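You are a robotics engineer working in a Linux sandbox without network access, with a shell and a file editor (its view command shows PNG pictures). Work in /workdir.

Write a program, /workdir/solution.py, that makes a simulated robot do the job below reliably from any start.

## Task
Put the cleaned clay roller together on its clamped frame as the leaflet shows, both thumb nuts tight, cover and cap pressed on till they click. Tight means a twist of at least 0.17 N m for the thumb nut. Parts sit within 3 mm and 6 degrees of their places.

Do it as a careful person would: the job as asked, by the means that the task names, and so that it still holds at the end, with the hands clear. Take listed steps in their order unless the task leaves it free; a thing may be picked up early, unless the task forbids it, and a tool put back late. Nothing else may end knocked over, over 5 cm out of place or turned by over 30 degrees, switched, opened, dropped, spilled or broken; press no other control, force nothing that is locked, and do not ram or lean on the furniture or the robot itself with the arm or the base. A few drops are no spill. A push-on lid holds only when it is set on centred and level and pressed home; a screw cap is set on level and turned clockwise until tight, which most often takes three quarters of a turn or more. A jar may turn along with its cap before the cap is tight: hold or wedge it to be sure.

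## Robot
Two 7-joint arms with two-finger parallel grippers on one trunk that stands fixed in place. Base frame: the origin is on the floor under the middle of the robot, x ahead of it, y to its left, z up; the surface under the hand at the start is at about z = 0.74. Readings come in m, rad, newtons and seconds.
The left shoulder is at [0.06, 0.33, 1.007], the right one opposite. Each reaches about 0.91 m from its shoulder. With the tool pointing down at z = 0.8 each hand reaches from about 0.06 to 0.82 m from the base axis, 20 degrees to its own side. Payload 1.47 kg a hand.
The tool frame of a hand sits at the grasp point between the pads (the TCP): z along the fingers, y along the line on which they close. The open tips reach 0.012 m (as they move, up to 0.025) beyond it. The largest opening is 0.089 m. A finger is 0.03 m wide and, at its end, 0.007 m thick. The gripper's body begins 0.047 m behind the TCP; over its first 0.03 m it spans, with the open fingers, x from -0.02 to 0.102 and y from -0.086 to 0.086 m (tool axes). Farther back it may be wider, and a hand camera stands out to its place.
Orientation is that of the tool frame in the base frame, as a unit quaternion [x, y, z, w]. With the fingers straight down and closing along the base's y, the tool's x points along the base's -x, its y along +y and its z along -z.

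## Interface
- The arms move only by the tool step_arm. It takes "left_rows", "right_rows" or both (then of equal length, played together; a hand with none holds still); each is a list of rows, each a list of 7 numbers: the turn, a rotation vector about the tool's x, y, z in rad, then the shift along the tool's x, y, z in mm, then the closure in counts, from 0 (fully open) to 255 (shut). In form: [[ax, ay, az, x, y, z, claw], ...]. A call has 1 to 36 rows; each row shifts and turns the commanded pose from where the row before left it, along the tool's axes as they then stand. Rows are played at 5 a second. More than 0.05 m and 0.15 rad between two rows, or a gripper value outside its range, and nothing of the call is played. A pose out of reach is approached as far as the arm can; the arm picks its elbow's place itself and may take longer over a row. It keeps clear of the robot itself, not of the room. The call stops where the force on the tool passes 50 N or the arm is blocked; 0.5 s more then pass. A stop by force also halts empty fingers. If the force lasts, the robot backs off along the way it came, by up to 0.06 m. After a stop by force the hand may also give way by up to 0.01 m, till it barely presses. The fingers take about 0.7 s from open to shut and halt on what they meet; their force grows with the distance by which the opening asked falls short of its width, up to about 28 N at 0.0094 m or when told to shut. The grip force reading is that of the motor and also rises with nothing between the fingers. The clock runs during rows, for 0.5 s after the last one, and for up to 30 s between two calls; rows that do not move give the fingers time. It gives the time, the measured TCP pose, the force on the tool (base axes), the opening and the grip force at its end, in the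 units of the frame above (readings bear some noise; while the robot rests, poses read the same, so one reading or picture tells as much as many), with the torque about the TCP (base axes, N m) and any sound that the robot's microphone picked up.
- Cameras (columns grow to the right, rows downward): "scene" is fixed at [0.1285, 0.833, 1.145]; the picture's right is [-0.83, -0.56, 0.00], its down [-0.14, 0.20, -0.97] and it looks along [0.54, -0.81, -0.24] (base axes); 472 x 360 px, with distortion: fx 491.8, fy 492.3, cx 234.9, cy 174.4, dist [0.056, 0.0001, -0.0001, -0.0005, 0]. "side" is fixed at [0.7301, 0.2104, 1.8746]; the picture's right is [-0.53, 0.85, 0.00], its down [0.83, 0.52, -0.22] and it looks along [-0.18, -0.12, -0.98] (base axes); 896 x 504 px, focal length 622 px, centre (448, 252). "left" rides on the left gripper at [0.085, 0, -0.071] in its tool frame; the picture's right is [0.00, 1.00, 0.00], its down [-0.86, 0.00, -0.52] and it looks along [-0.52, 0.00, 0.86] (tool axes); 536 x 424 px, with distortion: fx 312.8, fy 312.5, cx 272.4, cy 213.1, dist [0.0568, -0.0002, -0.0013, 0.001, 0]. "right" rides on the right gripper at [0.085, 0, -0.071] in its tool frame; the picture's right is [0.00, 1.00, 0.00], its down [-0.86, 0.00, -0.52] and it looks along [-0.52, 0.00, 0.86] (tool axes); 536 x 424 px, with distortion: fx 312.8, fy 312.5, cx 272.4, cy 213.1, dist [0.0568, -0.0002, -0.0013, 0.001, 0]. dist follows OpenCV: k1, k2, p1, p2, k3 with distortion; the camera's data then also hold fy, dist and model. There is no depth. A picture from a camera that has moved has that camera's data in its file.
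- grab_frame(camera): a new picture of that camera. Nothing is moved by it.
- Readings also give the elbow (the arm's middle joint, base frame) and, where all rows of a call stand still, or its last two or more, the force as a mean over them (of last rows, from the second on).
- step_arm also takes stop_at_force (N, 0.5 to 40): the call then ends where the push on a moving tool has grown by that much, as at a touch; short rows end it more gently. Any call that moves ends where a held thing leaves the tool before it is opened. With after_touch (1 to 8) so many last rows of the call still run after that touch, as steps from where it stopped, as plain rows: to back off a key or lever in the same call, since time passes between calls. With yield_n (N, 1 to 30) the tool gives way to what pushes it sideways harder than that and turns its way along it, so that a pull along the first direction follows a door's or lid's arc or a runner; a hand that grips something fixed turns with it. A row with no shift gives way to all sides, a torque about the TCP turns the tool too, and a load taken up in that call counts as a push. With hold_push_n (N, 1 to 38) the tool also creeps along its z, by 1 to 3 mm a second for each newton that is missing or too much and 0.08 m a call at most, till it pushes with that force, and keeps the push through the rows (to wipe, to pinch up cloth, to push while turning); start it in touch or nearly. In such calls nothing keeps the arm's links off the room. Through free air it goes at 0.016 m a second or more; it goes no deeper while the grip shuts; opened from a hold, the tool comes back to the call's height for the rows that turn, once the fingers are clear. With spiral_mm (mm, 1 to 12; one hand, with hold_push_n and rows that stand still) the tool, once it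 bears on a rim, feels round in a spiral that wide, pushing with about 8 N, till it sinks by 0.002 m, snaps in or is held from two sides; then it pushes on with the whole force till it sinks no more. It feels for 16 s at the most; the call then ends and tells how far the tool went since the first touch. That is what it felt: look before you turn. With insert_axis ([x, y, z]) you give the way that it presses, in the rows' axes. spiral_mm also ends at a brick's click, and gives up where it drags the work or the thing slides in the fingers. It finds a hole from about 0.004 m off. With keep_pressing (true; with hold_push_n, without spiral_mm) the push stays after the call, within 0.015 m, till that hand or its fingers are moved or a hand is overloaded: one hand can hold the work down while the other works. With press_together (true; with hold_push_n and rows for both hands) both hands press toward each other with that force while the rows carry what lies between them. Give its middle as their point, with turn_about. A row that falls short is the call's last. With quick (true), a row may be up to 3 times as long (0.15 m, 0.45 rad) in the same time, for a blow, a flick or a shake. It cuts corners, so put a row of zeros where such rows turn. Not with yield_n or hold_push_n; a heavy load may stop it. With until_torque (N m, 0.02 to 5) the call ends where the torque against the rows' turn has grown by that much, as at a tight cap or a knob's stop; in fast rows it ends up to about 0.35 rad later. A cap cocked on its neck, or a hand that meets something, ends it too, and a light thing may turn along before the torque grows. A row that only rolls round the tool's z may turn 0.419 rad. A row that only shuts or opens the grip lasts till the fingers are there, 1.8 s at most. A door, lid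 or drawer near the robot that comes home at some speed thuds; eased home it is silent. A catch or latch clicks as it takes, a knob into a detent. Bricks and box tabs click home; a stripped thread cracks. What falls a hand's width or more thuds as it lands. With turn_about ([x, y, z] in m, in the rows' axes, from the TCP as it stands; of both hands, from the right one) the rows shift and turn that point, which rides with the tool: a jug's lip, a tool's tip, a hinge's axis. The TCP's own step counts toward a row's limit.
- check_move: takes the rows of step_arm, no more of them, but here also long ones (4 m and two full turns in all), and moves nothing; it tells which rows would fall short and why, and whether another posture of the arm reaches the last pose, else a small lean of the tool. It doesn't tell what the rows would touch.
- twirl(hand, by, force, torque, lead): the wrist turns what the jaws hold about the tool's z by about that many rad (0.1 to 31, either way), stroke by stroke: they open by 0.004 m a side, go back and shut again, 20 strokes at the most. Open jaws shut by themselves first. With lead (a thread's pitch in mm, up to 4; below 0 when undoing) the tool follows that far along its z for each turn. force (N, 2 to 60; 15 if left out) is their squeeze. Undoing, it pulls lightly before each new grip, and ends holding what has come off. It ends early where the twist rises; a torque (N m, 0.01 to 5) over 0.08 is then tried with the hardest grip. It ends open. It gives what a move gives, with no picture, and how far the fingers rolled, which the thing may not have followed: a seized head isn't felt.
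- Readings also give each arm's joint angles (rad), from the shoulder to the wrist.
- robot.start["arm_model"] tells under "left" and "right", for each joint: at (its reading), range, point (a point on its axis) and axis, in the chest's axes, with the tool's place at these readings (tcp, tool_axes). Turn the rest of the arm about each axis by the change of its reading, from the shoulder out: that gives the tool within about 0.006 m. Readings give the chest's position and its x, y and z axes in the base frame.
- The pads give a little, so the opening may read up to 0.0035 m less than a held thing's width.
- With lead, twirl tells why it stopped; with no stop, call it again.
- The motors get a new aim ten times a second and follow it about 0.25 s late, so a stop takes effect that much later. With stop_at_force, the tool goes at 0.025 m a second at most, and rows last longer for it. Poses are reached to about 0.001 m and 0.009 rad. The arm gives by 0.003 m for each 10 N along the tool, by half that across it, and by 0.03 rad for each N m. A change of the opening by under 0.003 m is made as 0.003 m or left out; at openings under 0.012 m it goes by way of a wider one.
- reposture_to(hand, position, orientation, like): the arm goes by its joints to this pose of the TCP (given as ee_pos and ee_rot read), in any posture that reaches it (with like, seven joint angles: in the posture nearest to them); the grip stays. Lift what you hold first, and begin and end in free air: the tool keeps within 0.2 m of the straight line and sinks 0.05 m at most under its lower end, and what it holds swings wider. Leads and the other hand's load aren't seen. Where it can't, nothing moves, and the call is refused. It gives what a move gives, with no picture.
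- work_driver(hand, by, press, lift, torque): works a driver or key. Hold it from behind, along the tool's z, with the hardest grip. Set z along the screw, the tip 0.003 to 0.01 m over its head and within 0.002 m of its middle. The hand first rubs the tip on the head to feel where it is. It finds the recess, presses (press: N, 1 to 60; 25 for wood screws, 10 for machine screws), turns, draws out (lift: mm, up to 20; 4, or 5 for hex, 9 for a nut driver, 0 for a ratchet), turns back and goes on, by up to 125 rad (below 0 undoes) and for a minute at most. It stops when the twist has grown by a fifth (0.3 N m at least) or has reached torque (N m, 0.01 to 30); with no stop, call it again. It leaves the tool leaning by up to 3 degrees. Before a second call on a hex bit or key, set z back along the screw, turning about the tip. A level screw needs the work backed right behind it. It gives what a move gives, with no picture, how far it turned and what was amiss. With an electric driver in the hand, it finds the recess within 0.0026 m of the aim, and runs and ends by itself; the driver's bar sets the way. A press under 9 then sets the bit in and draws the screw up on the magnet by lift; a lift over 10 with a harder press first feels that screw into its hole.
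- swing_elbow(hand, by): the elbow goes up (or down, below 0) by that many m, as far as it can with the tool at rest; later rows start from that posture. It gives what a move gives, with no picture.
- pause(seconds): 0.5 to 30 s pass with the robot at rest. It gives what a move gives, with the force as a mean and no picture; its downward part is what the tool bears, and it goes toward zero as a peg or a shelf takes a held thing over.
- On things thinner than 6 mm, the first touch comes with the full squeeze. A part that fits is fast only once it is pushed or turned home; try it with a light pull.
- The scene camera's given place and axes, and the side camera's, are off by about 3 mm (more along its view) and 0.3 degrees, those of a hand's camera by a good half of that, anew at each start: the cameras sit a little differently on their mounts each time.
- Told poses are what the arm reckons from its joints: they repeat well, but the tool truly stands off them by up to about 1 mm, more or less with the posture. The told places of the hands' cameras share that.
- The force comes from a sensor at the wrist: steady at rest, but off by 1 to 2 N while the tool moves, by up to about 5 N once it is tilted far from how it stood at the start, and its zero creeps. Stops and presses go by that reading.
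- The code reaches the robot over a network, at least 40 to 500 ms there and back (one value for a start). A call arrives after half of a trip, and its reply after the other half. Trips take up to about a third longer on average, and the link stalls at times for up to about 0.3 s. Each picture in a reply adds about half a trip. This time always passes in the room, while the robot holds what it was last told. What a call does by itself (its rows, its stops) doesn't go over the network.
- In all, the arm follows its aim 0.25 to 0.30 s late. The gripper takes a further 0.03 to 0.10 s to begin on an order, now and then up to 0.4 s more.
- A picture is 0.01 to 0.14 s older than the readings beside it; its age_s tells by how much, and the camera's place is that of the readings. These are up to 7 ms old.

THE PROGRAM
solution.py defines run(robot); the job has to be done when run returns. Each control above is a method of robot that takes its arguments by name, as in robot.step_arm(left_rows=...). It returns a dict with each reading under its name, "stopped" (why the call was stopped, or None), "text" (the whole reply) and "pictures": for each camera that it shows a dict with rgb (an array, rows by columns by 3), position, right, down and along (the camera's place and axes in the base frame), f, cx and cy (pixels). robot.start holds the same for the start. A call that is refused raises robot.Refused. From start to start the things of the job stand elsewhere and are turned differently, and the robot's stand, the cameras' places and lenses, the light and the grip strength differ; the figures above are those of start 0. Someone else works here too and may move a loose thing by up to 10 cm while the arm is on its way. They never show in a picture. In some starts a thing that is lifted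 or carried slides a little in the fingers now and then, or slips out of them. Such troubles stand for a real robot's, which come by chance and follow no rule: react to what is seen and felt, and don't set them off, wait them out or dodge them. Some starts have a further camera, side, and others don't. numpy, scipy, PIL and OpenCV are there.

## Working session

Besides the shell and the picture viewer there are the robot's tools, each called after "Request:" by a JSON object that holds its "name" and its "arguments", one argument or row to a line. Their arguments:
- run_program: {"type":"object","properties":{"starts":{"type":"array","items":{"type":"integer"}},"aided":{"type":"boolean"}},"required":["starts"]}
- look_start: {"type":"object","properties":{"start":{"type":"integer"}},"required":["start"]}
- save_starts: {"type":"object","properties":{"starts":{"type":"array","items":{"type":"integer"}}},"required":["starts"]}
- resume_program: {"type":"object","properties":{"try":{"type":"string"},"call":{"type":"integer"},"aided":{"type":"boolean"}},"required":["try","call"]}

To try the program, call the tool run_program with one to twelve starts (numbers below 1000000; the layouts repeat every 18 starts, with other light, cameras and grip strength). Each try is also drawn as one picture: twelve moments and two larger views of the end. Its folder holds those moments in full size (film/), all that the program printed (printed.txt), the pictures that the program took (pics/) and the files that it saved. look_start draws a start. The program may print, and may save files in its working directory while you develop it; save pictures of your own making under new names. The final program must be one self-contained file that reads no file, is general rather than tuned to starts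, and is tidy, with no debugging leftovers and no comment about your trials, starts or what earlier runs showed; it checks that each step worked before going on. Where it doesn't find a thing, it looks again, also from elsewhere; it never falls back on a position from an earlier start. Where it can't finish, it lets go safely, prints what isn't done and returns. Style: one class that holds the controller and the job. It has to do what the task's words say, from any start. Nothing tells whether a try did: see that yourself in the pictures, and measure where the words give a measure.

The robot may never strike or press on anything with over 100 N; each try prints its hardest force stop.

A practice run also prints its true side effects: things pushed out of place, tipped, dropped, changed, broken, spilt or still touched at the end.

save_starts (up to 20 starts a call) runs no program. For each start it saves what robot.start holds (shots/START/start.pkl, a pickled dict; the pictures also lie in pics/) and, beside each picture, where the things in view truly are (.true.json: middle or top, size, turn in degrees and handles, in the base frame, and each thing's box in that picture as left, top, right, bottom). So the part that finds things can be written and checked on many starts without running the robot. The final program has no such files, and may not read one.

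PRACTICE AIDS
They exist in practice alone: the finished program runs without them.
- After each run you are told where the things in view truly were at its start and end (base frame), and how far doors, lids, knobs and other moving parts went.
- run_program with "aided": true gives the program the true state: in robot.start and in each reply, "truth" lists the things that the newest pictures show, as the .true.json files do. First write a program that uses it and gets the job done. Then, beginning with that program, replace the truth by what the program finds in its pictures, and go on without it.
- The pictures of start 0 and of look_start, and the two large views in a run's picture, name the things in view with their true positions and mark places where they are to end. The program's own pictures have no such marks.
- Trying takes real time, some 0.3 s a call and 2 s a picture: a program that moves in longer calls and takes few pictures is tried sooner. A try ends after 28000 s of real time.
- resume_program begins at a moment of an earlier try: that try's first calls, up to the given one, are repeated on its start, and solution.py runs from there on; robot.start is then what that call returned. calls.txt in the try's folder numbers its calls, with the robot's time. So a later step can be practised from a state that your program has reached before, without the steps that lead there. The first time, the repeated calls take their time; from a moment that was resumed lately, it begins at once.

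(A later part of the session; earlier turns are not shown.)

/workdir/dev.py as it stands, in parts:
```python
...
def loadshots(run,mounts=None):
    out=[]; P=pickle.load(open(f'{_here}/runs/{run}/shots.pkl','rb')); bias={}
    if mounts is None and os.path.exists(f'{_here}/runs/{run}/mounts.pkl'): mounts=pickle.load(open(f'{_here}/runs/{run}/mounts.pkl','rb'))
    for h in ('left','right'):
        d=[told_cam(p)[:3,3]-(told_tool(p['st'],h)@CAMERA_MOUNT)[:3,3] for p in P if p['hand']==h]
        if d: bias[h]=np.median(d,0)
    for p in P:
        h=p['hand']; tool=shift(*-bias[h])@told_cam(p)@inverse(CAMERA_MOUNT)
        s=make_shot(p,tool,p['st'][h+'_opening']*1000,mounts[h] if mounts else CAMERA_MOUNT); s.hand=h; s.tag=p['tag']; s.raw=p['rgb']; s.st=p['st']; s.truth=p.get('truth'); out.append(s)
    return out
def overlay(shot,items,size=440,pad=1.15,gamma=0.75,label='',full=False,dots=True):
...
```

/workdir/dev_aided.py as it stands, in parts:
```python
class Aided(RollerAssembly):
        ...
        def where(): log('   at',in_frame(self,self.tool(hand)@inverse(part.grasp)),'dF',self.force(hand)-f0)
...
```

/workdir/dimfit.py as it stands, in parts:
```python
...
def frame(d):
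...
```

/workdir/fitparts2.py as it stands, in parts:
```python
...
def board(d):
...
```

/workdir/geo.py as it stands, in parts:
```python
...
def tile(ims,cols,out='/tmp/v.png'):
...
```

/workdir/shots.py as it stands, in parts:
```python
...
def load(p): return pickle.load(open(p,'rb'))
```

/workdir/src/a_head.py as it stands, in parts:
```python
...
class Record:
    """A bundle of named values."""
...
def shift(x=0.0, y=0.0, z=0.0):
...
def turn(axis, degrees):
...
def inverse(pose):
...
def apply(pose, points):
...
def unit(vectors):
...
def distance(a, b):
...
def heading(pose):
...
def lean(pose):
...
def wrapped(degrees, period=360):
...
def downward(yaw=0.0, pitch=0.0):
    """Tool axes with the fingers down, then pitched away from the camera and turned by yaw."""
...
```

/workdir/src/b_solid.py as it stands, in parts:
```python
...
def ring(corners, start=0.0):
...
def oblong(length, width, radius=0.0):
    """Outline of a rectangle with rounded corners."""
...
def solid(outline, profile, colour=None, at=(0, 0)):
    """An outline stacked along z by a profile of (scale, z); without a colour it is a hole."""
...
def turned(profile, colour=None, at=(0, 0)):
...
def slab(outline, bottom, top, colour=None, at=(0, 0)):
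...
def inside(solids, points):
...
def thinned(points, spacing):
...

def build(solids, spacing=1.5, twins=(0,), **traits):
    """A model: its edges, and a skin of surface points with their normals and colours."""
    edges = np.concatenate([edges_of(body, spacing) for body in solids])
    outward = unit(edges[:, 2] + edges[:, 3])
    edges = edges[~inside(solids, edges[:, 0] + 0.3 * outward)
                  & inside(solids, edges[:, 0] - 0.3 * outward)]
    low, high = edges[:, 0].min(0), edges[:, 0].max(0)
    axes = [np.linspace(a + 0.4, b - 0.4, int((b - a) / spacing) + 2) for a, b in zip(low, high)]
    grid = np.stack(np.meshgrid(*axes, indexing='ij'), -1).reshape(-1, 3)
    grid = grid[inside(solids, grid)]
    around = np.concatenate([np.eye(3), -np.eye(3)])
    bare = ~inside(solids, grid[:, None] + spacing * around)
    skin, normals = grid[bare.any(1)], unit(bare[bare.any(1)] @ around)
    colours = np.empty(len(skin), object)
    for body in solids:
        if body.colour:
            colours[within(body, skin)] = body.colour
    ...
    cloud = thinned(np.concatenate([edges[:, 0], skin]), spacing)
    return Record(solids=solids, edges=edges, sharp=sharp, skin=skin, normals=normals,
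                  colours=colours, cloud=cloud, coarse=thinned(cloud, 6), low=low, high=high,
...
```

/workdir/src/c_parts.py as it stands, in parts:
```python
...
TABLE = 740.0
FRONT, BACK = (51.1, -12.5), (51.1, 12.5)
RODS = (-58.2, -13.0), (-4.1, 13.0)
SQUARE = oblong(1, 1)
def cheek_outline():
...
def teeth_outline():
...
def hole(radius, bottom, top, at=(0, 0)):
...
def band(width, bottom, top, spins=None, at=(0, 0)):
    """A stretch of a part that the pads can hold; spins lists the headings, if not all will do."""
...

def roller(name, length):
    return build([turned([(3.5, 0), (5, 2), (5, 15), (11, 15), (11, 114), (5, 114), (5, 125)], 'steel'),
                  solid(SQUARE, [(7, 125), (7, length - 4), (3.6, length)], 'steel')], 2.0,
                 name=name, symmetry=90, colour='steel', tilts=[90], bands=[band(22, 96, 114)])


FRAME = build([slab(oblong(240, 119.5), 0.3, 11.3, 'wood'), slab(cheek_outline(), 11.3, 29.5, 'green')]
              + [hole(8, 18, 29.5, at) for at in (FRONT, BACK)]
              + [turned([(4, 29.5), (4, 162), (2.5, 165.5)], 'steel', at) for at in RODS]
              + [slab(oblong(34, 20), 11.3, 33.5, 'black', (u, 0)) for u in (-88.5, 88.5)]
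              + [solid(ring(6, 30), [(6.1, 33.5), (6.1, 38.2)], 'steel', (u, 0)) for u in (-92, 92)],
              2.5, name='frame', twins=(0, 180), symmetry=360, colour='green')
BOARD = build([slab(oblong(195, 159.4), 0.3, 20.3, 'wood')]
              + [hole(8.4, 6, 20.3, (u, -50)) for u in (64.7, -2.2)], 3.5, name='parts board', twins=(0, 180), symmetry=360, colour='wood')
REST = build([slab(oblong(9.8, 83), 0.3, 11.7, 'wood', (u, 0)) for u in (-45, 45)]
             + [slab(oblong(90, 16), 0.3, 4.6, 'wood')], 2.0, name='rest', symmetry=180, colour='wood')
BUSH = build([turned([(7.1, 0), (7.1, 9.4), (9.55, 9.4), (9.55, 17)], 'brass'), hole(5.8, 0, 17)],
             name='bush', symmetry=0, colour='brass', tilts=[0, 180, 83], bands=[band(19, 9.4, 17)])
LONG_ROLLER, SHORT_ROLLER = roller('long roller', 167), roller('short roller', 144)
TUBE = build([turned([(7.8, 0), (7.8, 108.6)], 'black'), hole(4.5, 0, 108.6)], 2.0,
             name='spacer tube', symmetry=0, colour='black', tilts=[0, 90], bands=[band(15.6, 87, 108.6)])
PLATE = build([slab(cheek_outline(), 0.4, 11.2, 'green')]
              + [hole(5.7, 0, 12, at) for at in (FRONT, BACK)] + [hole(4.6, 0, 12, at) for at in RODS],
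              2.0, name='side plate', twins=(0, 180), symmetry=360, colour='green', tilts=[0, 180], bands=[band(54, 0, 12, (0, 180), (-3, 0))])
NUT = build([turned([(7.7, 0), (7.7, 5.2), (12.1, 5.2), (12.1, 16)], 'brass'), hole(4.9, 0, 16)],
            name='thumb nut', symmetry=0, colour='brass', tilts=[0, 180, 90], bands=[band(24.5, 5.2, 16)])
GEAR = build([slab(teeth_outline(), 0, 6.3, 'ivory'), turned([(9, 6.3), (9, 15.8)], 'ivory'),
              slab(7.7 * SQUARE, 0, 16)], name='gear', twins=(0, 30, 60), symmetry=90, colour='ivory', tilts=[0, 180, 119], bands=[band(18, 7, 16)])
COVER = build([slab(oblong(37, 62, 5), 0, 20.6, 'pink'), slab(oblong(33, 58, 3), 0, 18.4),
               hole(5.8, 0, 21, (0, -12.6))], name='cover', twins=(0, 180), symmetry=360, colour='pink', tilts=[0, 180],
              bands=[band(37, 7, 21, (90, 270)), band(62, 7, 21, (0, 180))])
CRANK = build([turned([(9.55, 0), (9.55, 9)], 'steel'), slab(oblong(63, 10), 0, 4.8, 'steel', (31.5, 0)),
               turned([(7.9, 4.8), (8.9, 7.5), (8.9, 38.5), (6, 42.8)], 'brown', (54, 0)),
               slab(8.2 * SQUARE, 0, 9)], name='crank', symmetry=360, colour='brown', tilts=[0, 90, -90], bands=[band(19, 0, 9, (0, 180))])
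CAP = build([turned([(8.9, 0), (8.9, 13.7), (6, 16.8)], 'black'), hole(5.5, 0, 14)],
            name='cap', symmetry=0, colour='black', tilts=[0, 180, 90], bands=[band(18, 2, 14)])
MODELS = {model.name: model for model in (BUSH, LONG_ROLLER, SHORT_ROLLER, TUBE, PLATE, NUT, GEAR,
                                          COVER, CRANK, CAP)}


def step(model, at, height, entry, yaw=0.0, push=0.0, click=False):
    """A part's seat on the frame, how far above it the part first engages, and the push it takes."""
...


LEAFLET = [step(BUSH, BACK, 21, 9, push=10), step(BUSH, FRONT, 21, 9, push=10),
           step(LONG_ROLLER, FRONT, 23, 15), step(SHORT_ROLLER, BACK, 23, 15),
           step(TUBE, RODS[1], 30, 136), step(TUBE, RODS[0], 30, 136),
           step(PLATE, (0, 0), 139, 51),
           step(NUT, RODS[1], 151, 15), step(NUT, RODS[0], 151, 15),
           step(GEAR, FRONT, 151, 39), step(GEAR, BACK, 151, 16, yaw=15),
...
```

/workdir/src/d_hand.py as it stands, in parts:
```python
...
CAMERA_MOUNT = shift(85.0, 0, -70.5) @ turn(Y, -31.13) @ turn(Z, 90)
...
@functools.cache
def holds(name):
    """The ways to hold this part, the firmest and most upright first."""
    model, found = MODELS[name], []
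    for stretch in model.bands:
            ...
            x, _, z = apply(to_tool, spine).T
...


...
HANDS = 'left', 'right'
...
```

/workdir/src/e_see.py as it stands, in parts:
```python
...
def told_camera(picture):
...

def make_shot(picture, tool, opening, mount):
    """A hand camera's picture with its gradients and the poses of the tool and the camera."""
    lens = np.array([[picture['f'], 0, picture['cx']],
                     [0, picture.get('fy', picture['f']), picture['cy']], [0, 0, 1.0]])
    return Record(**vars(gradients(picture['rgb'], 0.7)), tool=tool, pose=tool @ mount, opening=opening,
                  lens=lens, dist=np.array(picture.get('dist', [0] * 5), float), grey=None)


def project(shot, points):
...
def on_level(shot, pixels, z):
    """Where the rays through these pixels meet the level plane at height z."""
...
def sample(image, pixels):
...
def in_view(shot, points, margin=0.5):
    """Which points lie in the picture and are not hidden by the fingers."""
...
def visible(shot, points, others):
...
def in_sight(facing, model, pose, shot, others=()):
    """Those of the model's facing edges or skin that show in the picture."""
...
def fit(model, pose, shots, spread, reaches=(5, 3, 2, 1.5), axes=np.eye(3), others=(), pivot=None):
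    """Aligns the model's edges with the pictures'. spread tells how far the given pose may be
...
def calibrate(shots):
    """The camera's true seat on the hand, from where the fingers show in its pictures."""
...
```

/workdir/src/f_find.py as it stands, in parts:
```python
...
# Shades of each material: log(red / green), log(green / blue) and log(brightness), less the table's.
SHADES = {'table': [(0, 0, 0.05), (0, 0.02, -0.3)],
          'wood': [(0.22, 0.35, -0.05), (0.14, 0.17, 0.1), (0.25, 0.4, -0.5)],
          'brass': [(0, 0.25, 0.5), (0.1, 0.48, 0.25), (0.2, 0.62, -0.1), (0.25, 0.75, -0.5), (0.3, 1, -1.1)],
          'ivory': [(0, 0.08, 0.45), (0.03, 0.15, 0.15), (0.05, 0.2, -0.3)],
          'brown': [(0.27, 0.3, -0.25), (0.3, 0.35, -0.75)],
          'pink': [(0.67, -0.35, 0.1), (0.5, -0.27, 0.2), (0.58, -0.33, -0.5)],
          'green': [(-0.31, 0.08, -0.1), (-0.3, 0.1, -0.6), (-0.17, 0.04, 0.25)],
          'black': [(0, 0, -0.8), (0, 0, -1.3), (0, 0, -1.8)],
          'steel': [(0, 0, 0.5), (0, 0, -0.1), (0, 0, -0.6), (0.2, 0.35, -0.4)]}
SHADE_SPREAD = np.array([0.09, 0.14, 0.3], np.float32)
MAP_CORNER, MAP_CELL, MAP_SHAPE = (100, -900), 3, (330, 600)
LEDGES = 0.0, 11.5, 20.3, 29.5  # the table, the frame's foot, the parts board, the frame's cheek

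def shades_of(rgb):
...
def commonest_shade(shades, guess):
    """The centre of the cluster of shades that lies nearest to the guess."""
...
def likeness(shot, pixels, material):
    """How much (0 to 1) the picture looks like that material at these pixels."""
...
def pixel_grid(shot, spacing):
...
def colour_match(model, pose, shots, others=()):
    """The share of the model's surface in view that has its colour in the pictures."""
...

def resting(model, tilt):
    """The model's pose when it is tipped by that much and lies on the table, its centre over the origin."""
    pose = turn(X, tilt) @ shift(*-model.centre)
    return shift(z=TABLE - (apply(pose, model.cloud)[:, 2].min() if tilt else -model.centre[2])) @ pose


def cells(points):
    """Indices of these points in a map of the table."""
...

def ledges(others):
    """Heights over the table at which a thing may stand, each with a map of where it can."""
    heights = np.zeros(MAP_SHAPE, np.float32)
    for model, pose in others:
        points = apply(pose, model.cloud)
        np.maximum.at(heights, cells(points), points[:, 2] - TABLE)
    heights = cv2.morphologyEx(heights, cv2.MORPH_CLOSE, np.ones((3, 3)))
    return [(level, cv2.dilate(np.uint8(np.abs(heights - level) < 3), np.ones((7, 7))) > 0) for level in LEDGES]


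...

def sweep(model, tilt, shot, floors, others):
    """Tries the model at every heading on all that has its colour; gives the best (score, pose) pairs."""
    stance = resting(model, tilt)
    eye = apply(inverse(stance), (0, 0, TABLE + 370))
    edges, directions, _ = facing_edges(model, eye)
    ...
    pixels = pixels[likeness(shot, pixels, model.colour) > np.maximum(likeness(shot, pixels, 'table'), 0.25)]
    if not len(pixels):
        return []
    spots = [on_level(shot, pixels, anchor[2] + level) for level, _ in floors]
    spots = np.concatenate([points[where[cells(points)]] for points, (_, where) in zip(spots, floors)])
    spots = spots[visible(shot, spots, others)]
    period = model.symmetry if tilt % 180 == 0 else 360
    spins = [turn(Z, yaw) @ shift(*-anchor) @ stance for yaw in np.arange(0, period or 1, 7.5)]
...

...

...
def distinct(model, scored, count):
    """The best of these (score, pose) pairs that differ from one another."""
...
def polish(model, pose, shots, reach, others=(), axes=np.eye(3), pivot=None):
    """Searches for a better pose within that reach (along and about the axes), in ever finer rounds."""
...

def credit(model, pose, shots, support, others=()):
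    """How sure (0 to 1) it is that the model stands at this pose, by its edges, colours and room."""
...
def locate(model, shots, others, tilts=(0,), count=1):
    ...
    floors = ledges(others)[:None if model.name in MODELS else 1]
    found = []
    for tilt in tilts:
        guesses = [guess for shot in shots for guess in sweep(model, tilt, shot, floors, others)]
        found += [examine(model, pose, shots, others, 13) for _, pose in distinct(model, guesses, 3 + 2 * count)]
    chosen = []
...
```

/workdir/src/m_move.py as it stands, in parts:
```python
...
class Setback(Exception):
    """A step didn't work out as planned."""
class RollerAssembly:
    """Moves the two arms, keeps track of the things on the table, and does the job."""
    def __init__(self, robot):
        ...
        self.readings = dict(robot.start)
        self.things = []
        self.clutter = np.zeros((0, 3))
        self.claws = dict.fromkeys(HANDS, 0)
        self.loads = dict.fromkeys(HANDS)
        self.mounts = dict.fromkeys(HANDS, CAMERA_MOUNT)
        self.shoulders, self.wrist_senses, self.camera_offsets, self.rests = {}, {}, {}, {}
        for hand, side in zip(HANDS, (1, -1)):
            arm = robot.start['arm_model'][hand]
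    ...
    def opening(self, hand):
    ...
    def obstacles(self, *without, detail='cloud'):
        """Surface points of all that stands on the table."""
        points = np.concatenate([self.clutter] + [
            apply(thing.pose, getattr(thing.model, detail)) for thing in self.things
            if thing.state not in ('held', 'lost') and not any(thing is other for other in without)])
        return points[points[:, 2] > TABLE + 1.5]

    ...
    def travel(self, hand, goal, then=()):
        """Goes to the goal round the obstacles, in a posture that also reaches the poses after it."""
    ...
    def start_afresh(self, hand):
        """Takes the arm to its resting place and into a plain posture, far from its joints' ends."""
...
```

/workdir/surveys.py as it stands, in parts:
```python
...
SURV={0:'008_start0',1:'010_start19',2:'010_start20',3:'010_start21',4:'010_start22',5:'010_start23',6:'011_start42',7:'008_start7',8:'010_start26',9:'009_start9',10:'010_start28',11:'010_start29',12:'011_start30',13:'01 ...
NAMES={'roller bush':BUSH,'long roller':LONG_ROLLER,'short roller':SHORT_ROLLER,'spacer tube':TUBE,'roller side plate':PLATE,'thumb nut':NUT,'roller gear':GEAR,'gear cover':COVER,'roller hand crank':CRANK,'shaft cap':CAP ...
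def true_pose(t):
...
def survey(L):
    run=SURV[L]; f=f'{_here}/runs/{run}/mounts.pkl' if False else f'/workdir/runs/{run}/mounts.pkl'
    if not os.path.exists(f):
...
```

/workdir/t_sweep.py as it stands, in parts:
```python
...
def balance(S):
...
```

```bash
cd /workdir && python3 - <<'E'
s=open('src/f_find.py').read()
i=s.index("SHADES = {"); j=s.index("SHADE_SPREAD =")
s=s[:i]+'''SHADES = {'table': [(0, 0, 0.05), (0, 0.02, -0.3)],
          'paper': [(0.02, 0.1, 0.35), (0.03, 0.12, 0.1)],
          'wood': [(0.23, 0.37, -0.05), (0.14, 0.2, 0.1), (0.27, 0.4, -0.6)],
          'brass': [(-0.02, 0.17, 0.35), (0.05, 0.35, 0.3), (0.12, 0.55, 0.15), (0.24, 0.7, -0.2),
                    (0.26, 0.72, -0.7), (0.35, 1, -1.3)],
          'ivory': [(0, 0.09, 0.4), (0.03, 0.15, 0.15), (0.07, 0.2, -0.3)],
          'brown': [(0.26, 0.28, -0.3), (0.3, 0.34, -0.8)],
          'pink': [(0.67, -0.35, 0.05), (0.48, -0.25, 0.1), (0.65, -0.3, -0.6)],
          'green': [(-0.32, 0.1, -0.15), (-0.2, 0.05, 0.1), (-0.28, 0.1, -0.7)],
          'black': [(0.02, 0, -0.8), (0.06, 0.06, -1.3), (0.1, 0.1, -1.8)],
          'steel': [(0, 0, 0.4), (0, 0.02, -0.15), (0.05, 0.06, -0.55), (0.26, 0.4, -0.45)]}
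'''+s[j:]
s=s.replace('''    if not len(pixels):
        return []
    spots = [on_level(shot, pixels, anchor[2] + level) for level, _ in floors]
''','''    if not len(pixels):
        return []
    parts = [other for other in others if other[0].name in MODELS]
    spots = [on_level(shot, pixels, anchor[2] + level) for level, _ in floors]
    unclaimed = visible(shot, on_level(shot, pixels, TABLE), parts)
''').replace("points[where[cells(points)]]","points[where[cells(points)] & unclaimed]").replace("distinct(model, guesses, 3 + 2 * count)","distinct(model, guesses, 3 + 3 * count)")
s+='''

def map_points(z):
    x, y = (np.indices(MAP_SHAPE) + 0.5) * MAP_CELL + np.reshape(MAP_CORNER, (2, 1, 1))
    return np.dstack([x, y, np.full(MAP_SHAPE, z)])


def material_maps(shots, z, materials):
    """For each material a map of its mean likeness at height z; 0 where no picture shows."""
    points = map_points(z).reshape(-1, 3)
    sums, counts = np.zeros((len(materials), len(points)), np.float32), np.zeros(len(points), np.float32)
    for shot in shots:
        seen = in_view(shot, points, 2)
        sums[:, seen] += [likeness(shot, project(shot, points[seen]), material) for material in materials]
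        counts += seen
    return (sums / np.maximum(counts, 1)).reshape(-1, *MAP_SHAPE)
'''
open('src/f_find.py','w').write(s)
E
cat > /tmp/d.py <<'E'
import sys; sys.path.insert(0,'/workdir')
from t_sweep import *
ims=[]
for L in (0,3,6,10,12,17):
    S,T=survey(L); balance(S)
    t,p,w=material_maps(S,742,('table','paper','wood'))
    ims.append((np.dstack([w,t,p])[::-1,::-1]*255).astype(np.uint8)); ims.append(np.repeat((128+127*(p-t))[::-1,::-1,None],3,2).astype(np.uint8))
tile(ims,4)
E
python3 /tmp/d.py
```

```text
(no output)
```

View /tmp/v.png

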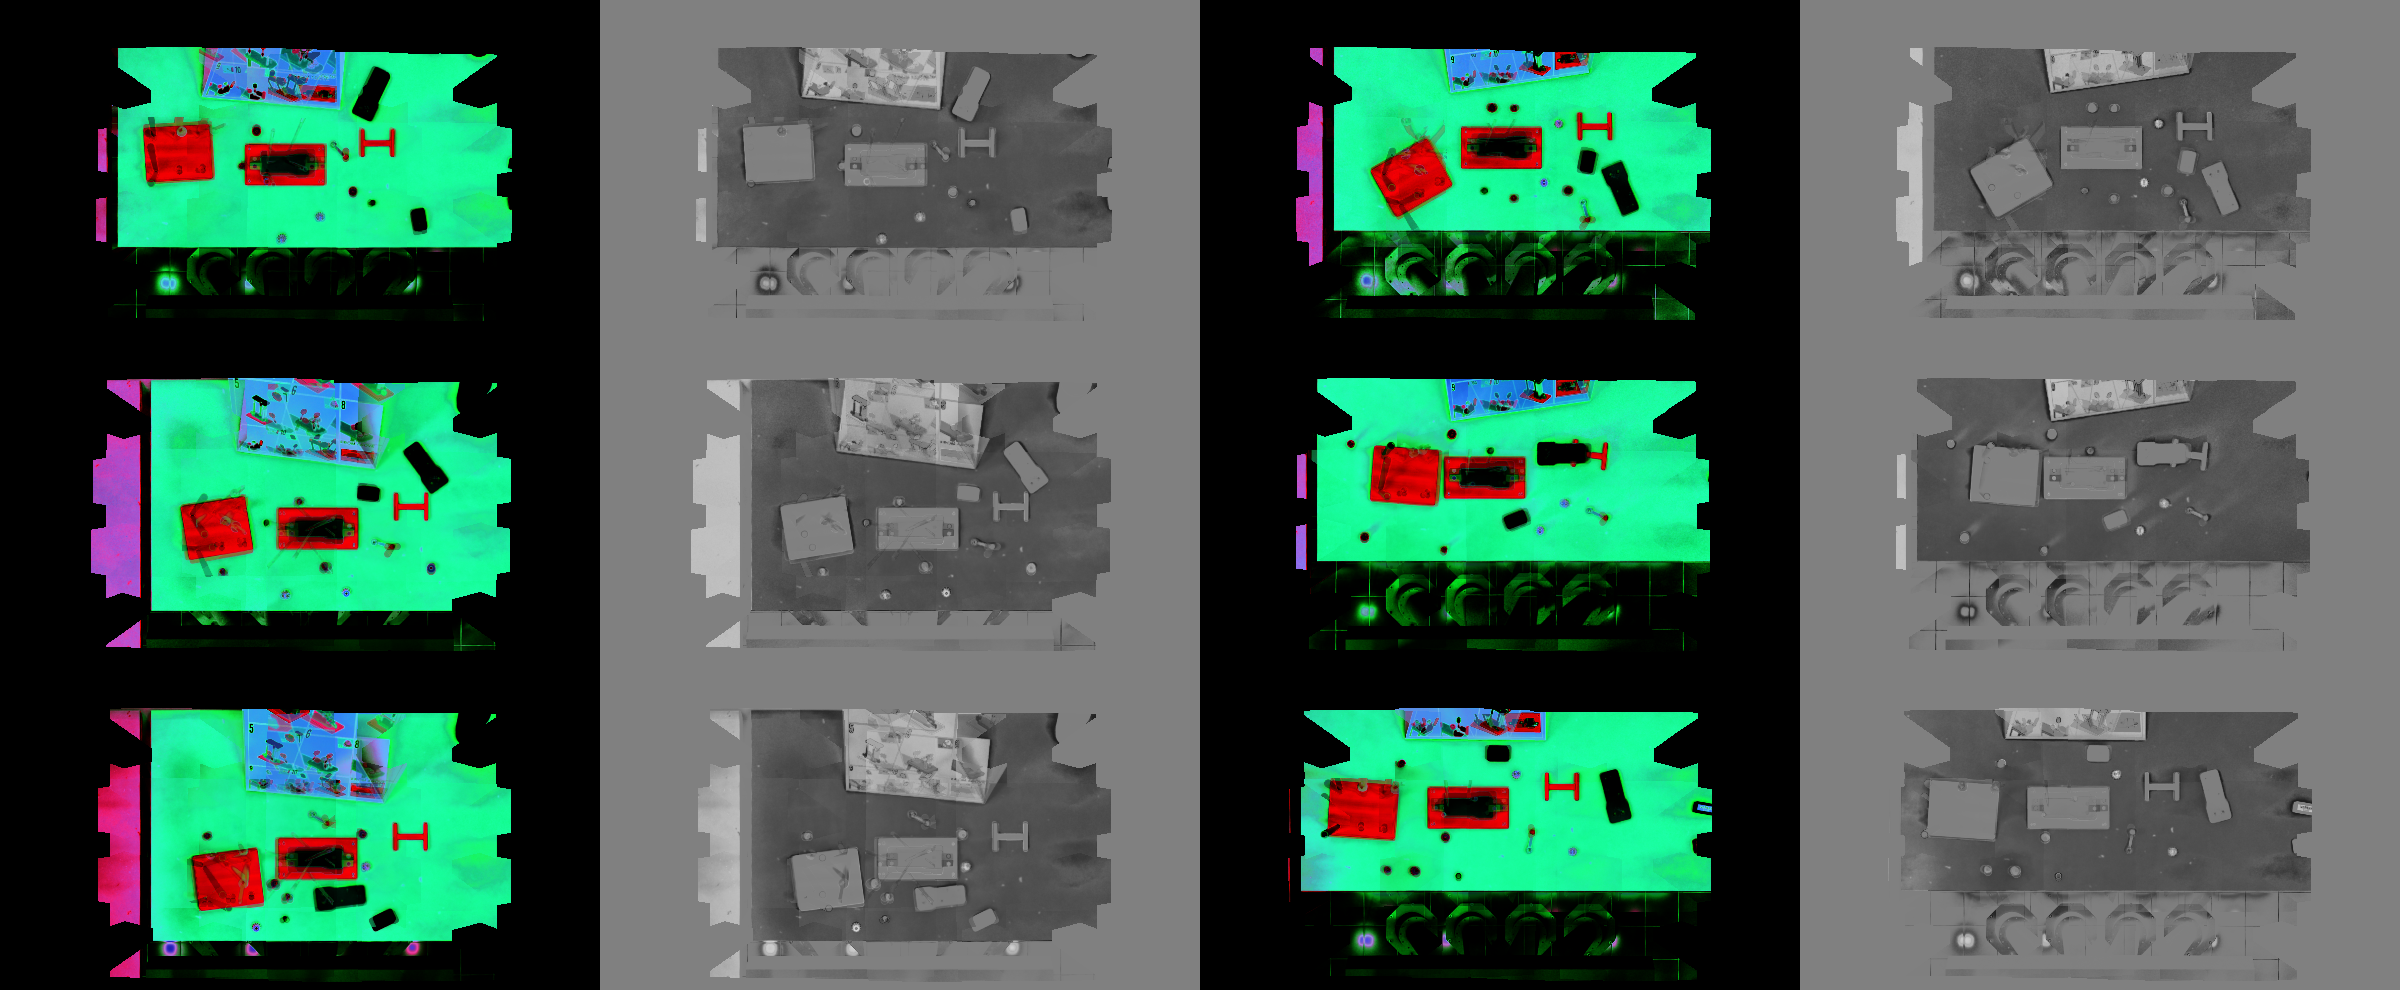

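```bash
cd /workdir && python3 - <<'E'
s=open('src/c_parts.py').read()
i=s.index("def roller("); j=s.index("def step(")
s=s[:i]+'''def roller(name, length):
    return build([turned([(3.5, 0), (5, 2), (5, 15), (11, 15), (11, 114), (5, 114), (5, 125)], 'steel'),
                  solid(SQUARE, [(7, 125), (7, length - 4), (3.6, length)], 'steel')],
                 name, 'steel', 90, 2.0, stances=[LYING], bands=[band(22, 96, 114), band(22, 60, 96)])


# A stance is a tilt and the heading of the side that the part is tipped onto.
UPRIGHT, LYING, INVERTED = (0, 0), (90, 0), (180, 0)

FRAME = build([slab(oblong(240, 119.5), 0.3, 11.3, 'wood'), slab(cheek_outline(), 11.3, 29.5, 'green')]
              + [hole(8, 18, 29.5, at) for at in (FRONT, BACK)]
              + [turned([(4, 29.5), (4, 162), (2.5, 165.5)], 'steel', at) for at in RODS]
              + [slab(oblong(34, 20), 11.3, 33.5, 'black', (u, 0)) for u in (-88.5, 88.5)]
              + [solid(ring(6, 30), [(6.1, 33.5), (6.1, 38.2)], 'steel', (u, 0)) for u in (-92, 92)],
              'frame', 'green', 360, 2.5, twins=(0, 180))
BOARD = build([slab(oblong(195, 159.4), 0.3, 20.3, 'wood')] + [hole(8.4, 6, 20.3, (u, -50)) for u in (64.7, -2.2)]
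              + [hole(6, 6, 20.3, (u, 50)) for u in (64.7, -2.2)], 'parts board', 'wood', 360, 3.5, twins=(0, 180))
SHEET = build([slab(oblong(436, 310), -2, 0, 'paper', (0, 155))], 'leaflet', 'paper', 360, 5.0)
BUSH = build([turned([(7.1, 0), (7.1, 9.4), (9.55, 9.4), (9.55, 17)], 'brass'), hole(5.8, 0, 17)],
             'bush', 'brass', 0, stances=[UPRIGHT, INVERTED, (83, 0)], bands=[band(19, 9.4, 17)])
LONG_ROLLER, SHORT_ROLLER = roller('long roller', 167), roller('short roller', 144)
TUBE = build([turned([(7.8, 0), (7.8, 108.6)], 'black'), hole(4.5, 0, 108.6)], 'spacer tube', 'black', 0, 2.0,
             stances=[UPRIGHT, LYING], bands=[band(15.6, 87, 108.6)])
PLATE = build([slab(cheek_outline(), 0.4, 11.2, 'green')]
              + [hole(5.7, 0, 12, at) for at in (FRONT, BACK)] + [hole(4.6, 0, 12, at) for at in RODS],
              'side plate', 'green', 360, 2.0, twins=(0, 180), bands=[band(54, 0, 12, (0, 180), (-3, 0))])
NUT = build([turned([(7.7, 0), (7.7, 5.2), (12.1, 5.2), (12.1, 16)], 'brass'), hole(4.9, 0, 16)],
            'thumb nut', 'brass', 0, stances=[UPRIGHT, INVERTED, LYING], bands=[band(24.5, 5.2, 16)])
GEAR = build([slab(teeth_outline(), 0, 6.3, 'ivory'), turned([(9, 6.3), (9, 15.8)], 'ivory'),
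              slab(7.7 * SQUARE, 0, 16)], 'gear', 'ivory', 90, twins=(0, 30, 60),
             stances=[UPRIGHT, INVERTED, (119, 0)], bands=[band(18, 7, 16), band(28.4, 0, 6.3)])
COVER = build([slab(oblong(37, 62, 5), 0, 20.6, 'pink'), slab(oblong(33, 58, 3), 0, 18.4),
               hole(5.8, 0, 21, (0, -12.6))], 'cover', 'pink', 360, twins=(0, 180),
              stances=[UPRIGHT, INVERTED, (90, 90), (90, 270), LYING, (90, 180)],
              bands=[band(37, 7, 21, (90, 270)), band(62, 7, 21, (0, 180))])
CRANK = build([turned([(9.55, 0), (9.55, 9)], 'steel'), slab(oblong(63, 10), 0, 4.8, 'steel', (31.5, 0)),
               turned([(7.9, 4.8), (8.9, 7.5), (8.9, 38.5), (6, 42.8)], 'brown', (54, 0)), slab(8.2 * SQUARE, 0, 9)],
              'crank', 'brown', 360, stances=[UPRIGHT, LYING, (90, 180)],
              bands=[band(19, 0, 9, (0, 180)), band(17.8, 12, 38, at=(54, 0))])
CAP = build([turned([(8.9, 0), (8.9, 13.7), (6, 16.8)], 'black'), hole(5.5, 0, 14)],
            'cap', 'black', 0, stances=[UPRIGHT, INVERTED, LYING], bands=[band(18, 2, 14)])

# Where parts stand on the parts board, in its axes.
SLOTS = {LONG_ROLLER: [(64.7, 50, 6)], SHORT_ROLLER: [(-2.2, 50, 6)], TUBE: [(-69.6, 50, 21), (-69.6, -50, 21)],
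         BUSH: [(64.7, -50, 10.9), (-2.2, -50, 10.9)]}


'''+s[j:]
s=s.replace("step(SHORT_ROLLER, BACK, 23, 15)","step(SHORT_ROLLER, BACK, 23, 15, yaw=15)")
open('src/c_parts.py','w').write(s)

s=open('src/b_solid.py').read()
s=s.replace('''def build(solids, spacing=1.5, twins=(0,), **traits):
    """A model: its edges, and a skin of surface points with their normals and colours."""''','''def build(solids, name, colour, symmetry, spacing=1.5, twins=(0,), stances=((0, 0),), bands=()):
    """A model: its edges, and a skin of surface points with their normals and colours. It repeats
    every symmetry degrees (0 if it is round), and looks much the same at the headings in twins."""''')
i=s.index("    return Record(solids=solids, edges=edges")
s=s[:i]+'''    return Record(solids=solids, name=name, colour=colour, symmetry=symmetry, twins=twins, stances=stances,
                  bands=bands, edges=edges, sharp=sharp, skin=skin, normals=normals, colours=colours,
                  cloud=cloud, coarse=thinned(cloud, 6), low=low, high=high,
                  centre=(low + high) / 2, radius=np.linalg.norm(high - low) / 2)
'''
open('src/b_solid.py','w').write(s)

s=open('src/f_find.py').read()
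s=s.replace('''def resting(model, tilt):
    """The model's pose when it is tipped by that much and lies on the table, its centre over the origin."""
    pose = turn(X, tilt) @ shift(*-model.centre)
    return shift(z=TABLE - (apply(pose, model.cloud)[:, 2].min() if tilt else -model.centre[2])) @ pose
''','''def resting(model, stance):
    """The model's pose when it rests on the table in this stance, its centre over the origin."""
    pose = turn(X, stance[0]) @ turn(Z, stance[1]) @ shift(*-model.centre)
    return shift(z=TABLE - (apply(pose, model.cloud)[:, 2].min() if stance[0] else -model.centre[2])) @ pose
''')
s=s.replace('''def sweep(model, tilt, shot, floors, others):
    """Tries the model at every heading on all that has its colour; gives the best (score, pose) pairs."""
    stance = resting(model, tilt)
''','''def sweep(model, stance, shot, floors, others):
    """Tries a resting pose at every heading on all that has its colour; gives the best (score, pose) pairs."""
''')
s=s.replace("period = model.symmetry if tilt % 180 == 0 else 360","period = model.symmetry if abs(stance[2, 2]) > 0.9 else 360")
s=s.replace("parts = [other for other in others if other[0].name in MODELS]","parts = [other for other in others if other[0].bands]")
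i=s.index("def credit("); j=s.index("def map_points(")
s=s[:i]+'''def credit(model, pose, shots, support, others):
    """How sure (0 to 1) it is that the model stands at this pose, by its edges and its colours."""
    return support * np.sqrt(colour_match(model, pose, shots, others))


def neighbours(model, pose, others):
    centre = apply(pose, model.centre)
    return [(other, place) for other, place in others
            if np.linalg.norm(apply(place, other.centre) - centre) < other.radius + model.radius + 90]


def crowded(model, pose, others):
    """Whether the model would stand in another thing."""
    core = apply(pose, model.coarse - 3 * unit(model.coarse - model.centre))
    return any(inside(other.solids, apply(inverse(place), core)).mean() > 0.25 for other, place in others)


def examine(model, pose, shots, others, reach):
    """Settles a pose that may be off by that reach, or turned to a like heading. Gives (credit, pose)."""
    near = neighbours(model, pose, others)
    seeing = [shot for shot in shots if in_view(shot, apply(pose, model.coarse)).mean() > 0.3]
    level = abs(pose[2, 2]) > 0.9
    tipping = 12 if model is PLATE else 0.2 if level else 8
    spin = 10 if model.symmetry or not level else 0
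    if reach:
        pose = polish(model, pose, seeing, (reach, reach, tipping * level, tipping, tipping, spin), near)
    spread, results = (3, 3, 0.8 + tipping / 4, tipping / 2, tipping / 2, spin / 2), []
    for yaw in model.twins if reach else (0,):
        twin = pose @ shift(*model.centre) @ turn(Z, yaw) @ shift(*-model.centre)
        twin, support = fit(model, twin, seeing, spread, others=near)
        results.append((credit(model, twin, seeing, support, near), twin))
    return max(results, key=lambda result: result[0])


def locate(model, shots, others, stances):
    """The likeliest places of such a thing in the pictures, as (credit, pose) pairs."""
    floors = ledges(others)[:None if model.bands else 1]
    found = []
    for stance in stances:
        guesses = [guess for shot in shots for guess in sweep(model, resting(model, stance), shot, floors, others)]
        found += [examine(model, pose, shots, others, 13) for _, pose in distinct(model, guesses, 6)]
    return [(score, pose) for score, pose in found if not crowded(model, pose, neighbours(model, pose, others))]


'''+s[j:]
s+='''

def leaflet_pose(contrast, frame):
    """Finds the leaflet by the line behind the frame where the table gives way to paper."""
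    strip = np.array(list(itertools.product(range(-210, 211, 20), (-12, -7.5, -3, 3, 7.5, 12), [0])))
    spots = frame[:3, 3] + list(itertools.product(range(100, 400, 2), range(-200, 201, 10), [0]))
    yaws = np.arange(-114, -65, 2)
    scores = np.array([contrast[cells(spots[:, None] + apply(turn(Z, yaw), strip))] @ np.sign(strip[:, 1])
                       for yaw in yaws])
    yaw, spot = np.unravel_index(np.argmax(scores), scores.shape)
    return shift(*spots[spot]) @ turn(Z, yaws[yaw]) @ turn(X, 61)
'''
open('src/f_find.py','w').write(s)
E
cat > src/n_look.py <<'E'

    # ------------------------------------------------------------ looking

    def snap(self, hand):
        picture = self.robot.grab_frame(camera=hand)['pictures'][hand]
        tool = shift(*-self.camera_offsets[hand]) @ told_camera(picture) @ inverse(CAMERA_MOUNT)
        return self.develop(hand, make_shot(picture, tool, self.opening(hand)))

    def develop(self, hand, shot):
        """Gives a picture its camera's true pose, and the shade that the table has in it."""
        shot.hand, shot.pose = hand, shot.tool @ self.mounts[hand]
        shot.grey = commonest_shade(shades_of(sample(shot.rgb, pixel_grid(shot, 6))), self.greys[hand])
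        return shot

    def overview(self, x, y):
        """A picture from high above this spot, or as near to it as an arm gets."""
        hand = HANDS[y < 0]
        camera = shift(np.clip(x, 400, 640), np.clip(y, -680, 680), TABLE + 370)
        self.travel(hand, camera @ downward(90 if hand == 'left' else -90) @ turn(Z, 90) @ inverse(CAMERA_MOUNT))
        return self.snap(hand)

    def tune_camera(self, hand, shots):
        self.mounts[hand] = calibrate(shots)
        middle = map_points(TABLE)[57:200:2, 200:400:2].reshape(-1, 3)
        shades = np.concatenate([shades_of(sample(shot.rgb, project(shot, middle[in_view(shot, middle)])))
                                 for shot in shots])
        self.greys[hand] = commonest_shade(shades, np.median(shades, 0))
        for shot in shots:
            self.develop(hand, shot)

    def others(self, *without):
        """Model and pose of all else whose place is known."""
        return [(thing.model, thing.pose) for thing in self.things
                if thing not in without and thing.state not in ('held', 'lost')]

    def recognise(self, thing, shots):
        """Looks for a thing in these pictures: in its slot, upright, and then in any stance."""
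        model, others = thing.model, self.others(thing)
        slots = [self.board.pose @ shift(*slot) for slot in SLOTS.get(model, ()) if self.board.state != 'lost']
        found = [examine(model, slot, shots, others, 0) for slot in slots
                 if all(distance(slot, pose) > 8 for _, pose in others)]
        for stances in (model.stances[:1], model.stances[1:]):
            if max((score for score, _ in found), default=0) < (SURE if model.colour != 'steel' else LIKELY):
                found += locate(model, shots, others, stances)
        found = [(score * (1.1 if lean(pose) < 20 else 1), pose) for score, pose in found
                 if all(np.linalg.norm(apply(pose, model.centre) - decoy) > 12 for decoy in thing.decoys)]
        score, pose = max(found, key=lambda pair: pair[0], default=(0, None))
        if score > LIKELY:
            thing.pose, thing.state = pose, 'loose'
        return score > LIKELY

    def search(self, thing):
        """Looks for a thing anew, first where it was last and then all over the table."""
        spots = SURVEY + OUTSKIRTS
        if thing.pose is not None:
            last = thing.pose[:2, 3]
            spots = [last, last + (0, 70), *sorted(spots, key=lambda spot: np.linalg.norm(spot - last))]
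        shots = []
        for spot in spots:
            with contextlib.suppress(Setback):
                shots = [*shots[-1:], self.overview(*spot)]
            if thing.model in SLOTS and thing.model is not BUSH:
                self.recognise(self.board, shots)
            if self.recognise(thing, shots):
                return
        raise Setback(f'the {thing.model.name} is nowhere to be seen')

    def survey(self):
        """Looks the table over, and finds the frame, the parts and what stands in the way."""
        for hand in HANDS:
            self.start_afresh(hand)
        shots = [self.overview(*spot) for spot in SURVEY]
        for hand in HANDS:
            self.tune_camera(hand, [shot for shot in shots if shot.hand == hand])
        self.take_stock(shots)

    def take_stock(self, shots):
        if not self.recognise(self.frame, shots):
            self.search(self.frame)
        self.frame.state = 'fixed'
        for hand in HANDS:
            self.frames[hand] = fit(FRAME, self.frame.pose, [shot for shot in shots if shot.hand == hand],
                                    (2, 2, 1, 0.1, 0.1, 0.5))[0]
        table, paper, wood = material_maps(shots, TABLE + 2, ('table', 'paper', 'wood'))
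        self.things.append(Record(model=SHEET, pose=leaflet_pose(paper - table, self.frame.pose), state='fixed'))
        for thing in sorted(self.things, key=lambda thing: -thing.model.radius):
            if thing.state == 'lost':
                self.recognise(thing, shots)
        self.bare = cv2.medianBlur(np.uint8(table > 0.55), 5)
        known = cv2.dilate(np.uint8(height_map(self.others()) > 2), np.ones((7, 7)))
        wooden = map_points(TABLE)[(cv2.medianBlur(np.uint8(wood > 0.6), 3) > 0) & (known == 0)]
        self.clutter = np.concatenate([wooden + z * Z for z in (4, 8, 12)])
E
python3 - <<'E'
s=open('/workdir/src/f_find.py').read()
s=s.replace('''def ledges(others):
    """Heights over the table at which a thing may stand, each with a map of where it can."""
    heights = np.zeros(MAP_SHAPE, np.float32)
    for model, pose in others:
        points = apply(pose, model.cloud)
        np.maximum.at(heights, cells(points), points[:, 2] - TABLE)
    heights = cv2.morphologyEx(heights, cv2.MORPH_CLOSE, np.ones((3, 3)))
''','''def height_map(things):
    heights = np.zeros(MAP_SHAPE, np.float32)
    for model, pose in things:
        points = apply(pose, model.cloud)
        np.maximum.at(heights, cells(points), points[:, 2] - TABLE)
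    return cv2.morphologyEx(heights, cv2.MORPH_CLOSE, np.ones((3, 3)))


def ledges(others):
    """Heights over the table at which a thing may stand, each with a map of where it can."""
    heights = height_map(others)
''')
s=s.replace("MAP_CORNER, MAP_CELL","LIKELY, SURE = 0.3, 0.45  # credits of a sighting\nSURVEY = [(430, 400), (640, 400), (640, 130), (430, 130), (430, -140), (640, -140), (640, -410), (430, -410)]\nOUTSKIRTS = [(400, -660), (600, -660), (400, 640), (600, 640)]\nMAP_CORNER, MAP_CELL",1)
open('/workdir/src/f_find.py','w').write(s)
s=open('/workdir/src/e_see.py').read()
s=s.replace("def make_shot(picture, tool, opening, mount):","def make_shot(picture, tool, opening):").replace("with its gradients and the poses of the tool and the camera","with its gradients, its lens and the state of the hand")
s=s.replace('''tool=tool, pose=tool @ mount, opening=opening,
                  lens=lens, dist=np.array(picture.get('dist', [0] * 5), float), grey=None)''','''tool=tool, opening=opening, lens=lens,
                  dist=np.array(picture.get('dist', [0] * 5), float))''')
open('/workdir/src/e_see.py','w').write(s)
s=open('/workdir/dev.py').read()
s=s.replace("*1000,mounts[h] if mounts else CAMERA_MOUNT); s.hand=h;","*1000); s.pose=tool@(mounts[h] if mounts else CAMERA_MOUNT); s.hand=h;")
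open('/workdir/dev.py','w').write(s)
s=open('/workdir/src/m_move.py').read()
s=s.replace('''        self.things = []
        self.clutter = np.zeros((0, 3))
''','''        self.things = [Record(model=model, pose=None, state='lost', decoys=[])
                       for model in (FRAME, BOARD, *(step.model for step in LEAFLET))]
        self.frame, self.board = self.things[:2]
        self.frames = {}  # the frame's pose as each arm sees it
        self.clutter, self.bare = np.zeros((0, 3)), np.zeros(MAP_SHAPE, np.uint8)
''').replace('''        self.mounts = dict.fromkeys(HANDS, CAMERA_MOUNT)
''','''        self.mounts = dict.fromkeys(HANDS, CAMERA_MOUNT)
        self.greys = dict.fromkeys(HANDS, np.array([0.0, 0.0, 5.0]))
''').replace('''        points = np.concatenate([self.clutter] + [
            apply(thing.pose, getattr(thing.model, detail)) for thing in self.things
            if thing.state not in ('held', 'lost') and not any(thing is other for other in without)])
''','''        points = np.concatenate([self.clutter] + [apply(pose, getattr(model, detail))
                                                  for model, pose in self.others(*without)])
''')
open('/workdir/src/m_move.py','w').write(s)
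s=open('/workdir/src/d_hand.py').read()
s=s.replace("def holds(name):","def holds(model):").replace("model, found = MODELS[name], []","found = []")
open('/workdir/src/d_hand.py','w').write(s)
for f in ('surveys.py','dev_base.py'):
    s=open('/workdir/'+f).read(); s=s.replace(",'cheek rest':REST",""); open('/workdir/'+f,'w').write(s)
E
cat > t_stock.py <<'E'
from surveys import *
import sys,time
def stock(L,cache=True):
    S,T=survey(L)
    job=RollerAssembly(Record(start=pickle.load(open(f'/workdir/shots/{L}/start.pkl','rb'))))
    for h in HANDS: job.tune_camera(h,[s for s in S if s.hand==h])
    job.take_stock(S)
    pickle.dump(dict(things=[(t.model.name,t.pose,t.state) for t in job.things],clutter=job.clutter,bare=job.bare,greys=job.greys,mounts=job.mounts),open(f'/workdir/runs/{SURV[L]}/stock.pkl','wb'))
    return job,S,T
def cached(L,shots=False):
    job=RollerAssembly(Record(start=pickle.load(open(f'/workdir/shots/{L}/start.pkl','rb'))))
    d=pickle.load(open(f'/workdir/runs/{SURV[L]}/stock.pkl','rb')); job.things.append(Record(model=SHEET))
    for t,(n,p,st) in zip(job.things,d.pop('things')): t.pose,t.state=p,st
    vars(job).update(d); job.frames=dict.fromkeys(HANDS,job.frame.pose)
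    if not shots: return job
    S,T=survey(L); return job,[job.develop(s.hand,s) for s in S],T
if __name__=='__main__':
  for L in map(int,sys.argv[1:]):
    t0=time.time(); job,S,T=stock(L); dt=time.time()-t0
    items=[(NAMES[t['name']],true_pose(t)) for t in T if t['name'] in NAMES]; out=[]
    for t in job.things:
        m=t.model
        if t.state=='lost': out.append(m.name+':LOST'); continue
        if m is SHEET: out.append(f'leaf {(t.pose[:2,3]-job.frame.pose[:2,3]).round()} {heading(t.pose):.0f}')
        if m in (SHEET,FRAME): continue
        d,P=min([(np.linalg.norm(apply(t.pose,m.centre)-apply(P,m.centre)),P) for mm,P in items if mm is m],key=lambda x:x[0])
        a=abs(wrapped(heading(P)-heading(t.pose),m.symmetry)) if m.symmetry else 0
        sc=examine(m,t.pose,S,job.others(t),0)[0]
        out.append(f'{m.name.split()[0 if "roller" in m.name else -1][:5]}{sc*100:.0f}'+(f'(d{d:.0f})' if d>3 else '')+(f'(a{a:.0f})' if a>4 else '')+(f'(t{lean(t.pose):.0f})' if lean(t.pose)>3 else ''))
    print(L,*out,len(job.clutter)//3,round(dt),flush=True)
E
export OMP_NUM_THREADS=1; python3 t_stock.py 0 1 2 3 4 5 6 7 8 > /tmp/a.txt 2>&1 & python3 t_stock.py 9 10 11 12 13 14 15 16 17 >/tmp/b.txt 2>&1; wait; cat /tmp/a.txt /tmp/b.txt
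```

```text
0 board68 bush62 bush62 long57 short44 tube68 tube47 plate62(d3) nut63 nut55 gear47(d634)(a44)(t113) gear40 cover56 crank53 cap66 leaf [186.  50.] -96 1123 34
1 board71 bush58 bush54 long60 short52 tube66 tube49 plate50(t14) nut65 nut63 gear47 gear47 cover59 crank58 cap76 leaf [192. -70.] -84 229 24
2 board71 bush54 bush52 long46 short42 tube58 tube39(d447) plate59 nut60 nut59 gear48 gear44 cover58 crank52 cap74 leaf [180. -80.] -78 302 30
3 board62 bush57 bush57 long53 short53 tube61 tube50 plate59(t5) nut57 nut56 gear53 gear53 cover53 crank53 cap73 leaf [198. -60.] -82 3778 25
4 board76 bush54 bush53 long53 short67 tube70 tube65 plate59 nut77 nut62 gear46 gear34(a17) cover55 crank52 cap79 leaf [216. -20.] -94 419 29
5 board52 bush46 bush38 long45 short52 tube67 tube46 plate50(t8) nut68 nut42 gear46 gear46 cover49 crank55 cap61 leaf [196.  60.] -98 3062 43
6 board53 bush54 bush49 long55 short51 tube67 tube48 plate70 nut64 nut48 gear49 gear46(a28) cover56 crank55 cap62 leaf [204.  30.] -98 8315 28
7 board65 bush54 bush41(t180) long57 short47 tube46 tube46 plate57 nut64 nut56 gear50 gear48 cover64 crank51 cap72 leaf [ 194. -120.] -84 6796 34
8 board62 bush57 bush47 long58 short49 tube64 tube41 plate48(t4) nut60 nut45 gear52 gear39 cover50(d3) crank49 cap66 leaf [194.  30.] -94 322 35
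9 board72 bush70 bush57 long60 short60 tube56 tube53 plate62 nut67 nut65 gear60 gear50 cover63 crank56 cap74 leaf [186. -10.] -92 1633 25
10 board67 bush57 bush33(t180) long52 short54 tube72 tube68 plate55(t7) nut69 nut59 gear50 gear46 cover65 crank49 cap70 leaf [ 204. -110.] -82 855 28
11 board71 bush51 bush50 long44 short42 tube62 tube59 plate66 nut63 nut57 gear53 gear38 cover53 crank56 cap58 leaf [210.  60.] -94 46 26
12 board62 bush56 bush37 long57 short57 tube55 tube51 plate48(t3) nut54(d3) nut41(d3) gear50 gear42(d3) cover56 crank39(d3) cap61(d4) leaf [188.  20.] -96 7559 60
13 board78 bush65 bush63 long52 short52 tube65 tube57 plate59 nut54 nut49 gear45 gear44(d11) cover64 crank58 cap59 leaf [168.  10.] -90 58 28
14 board71 bush61 bush46 long55 short41 tube69 tube65 plate62 nut64 nut64 gear50 gear48 cover67 crank61 cap71 leaf [188.  40.] -86 305 26
15 board70 bush62 bush53 long55 short63 tube71 tube64 plate71 nut68 nut64 gear58 gear51 cover61 crank60 cap76 leaf [222.  60.] -94 7623 28
16 board43(a180) bush52 bush53(d359)(t88) long roller:LOST short roller:LOST tube63 tube38(d496)(t90) plate48(d6)(t7) nut62 nut55 gear50 gear45 cover50 crank60 cap70 leaf [208.  10.] -86 14170 66
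17 board76 bush62 bush56 long62 short49 tube68 tube54 plate63 nut71 nut68 gear54 gear46 cover56 crank58 cap81 leaf [208. -10.] -90 395 23
```

```bash
cd /workdir && cat > /tmp/d.py <<'E'
import sys; sys.path.insert(0,'/workdir')
from t_stock import *
ims=[]
for L,name,k in((0,'gear',0),(2,'spacer tube',1),(13,'gear',1),(16,'bush',1),(16,'spacer tube',1),(4,'gear',1)):
    job,S,T=cached(L,True); t=[t for t in job.things if t.model.name==name][k]; m,P=t.model,t.pose
    print(L,P[:3,3].round(),round(lean(P)))
    for s in sorted(S,key=lambda s:-len(in_sight(facing_edges,m,P,s)[0])+np.linalg.norm(s.pose[:2,3]-P[:2,3])*.1)[:2]: ims.append(overlay(s,[(m,P)],330,pad=2.5,label=str(L)))
tile(ims,6)
E
python3 /tmp/d.py
```

```text
0 [768. 559. 755.] 113
2 [289. 212. 740.] 0
13 [423. 119. 751.] 0
16 [ 857. -364.  749.] 88
16 [ 340. -320.  743.] 90
4 [438. -88. 740.] 0
```

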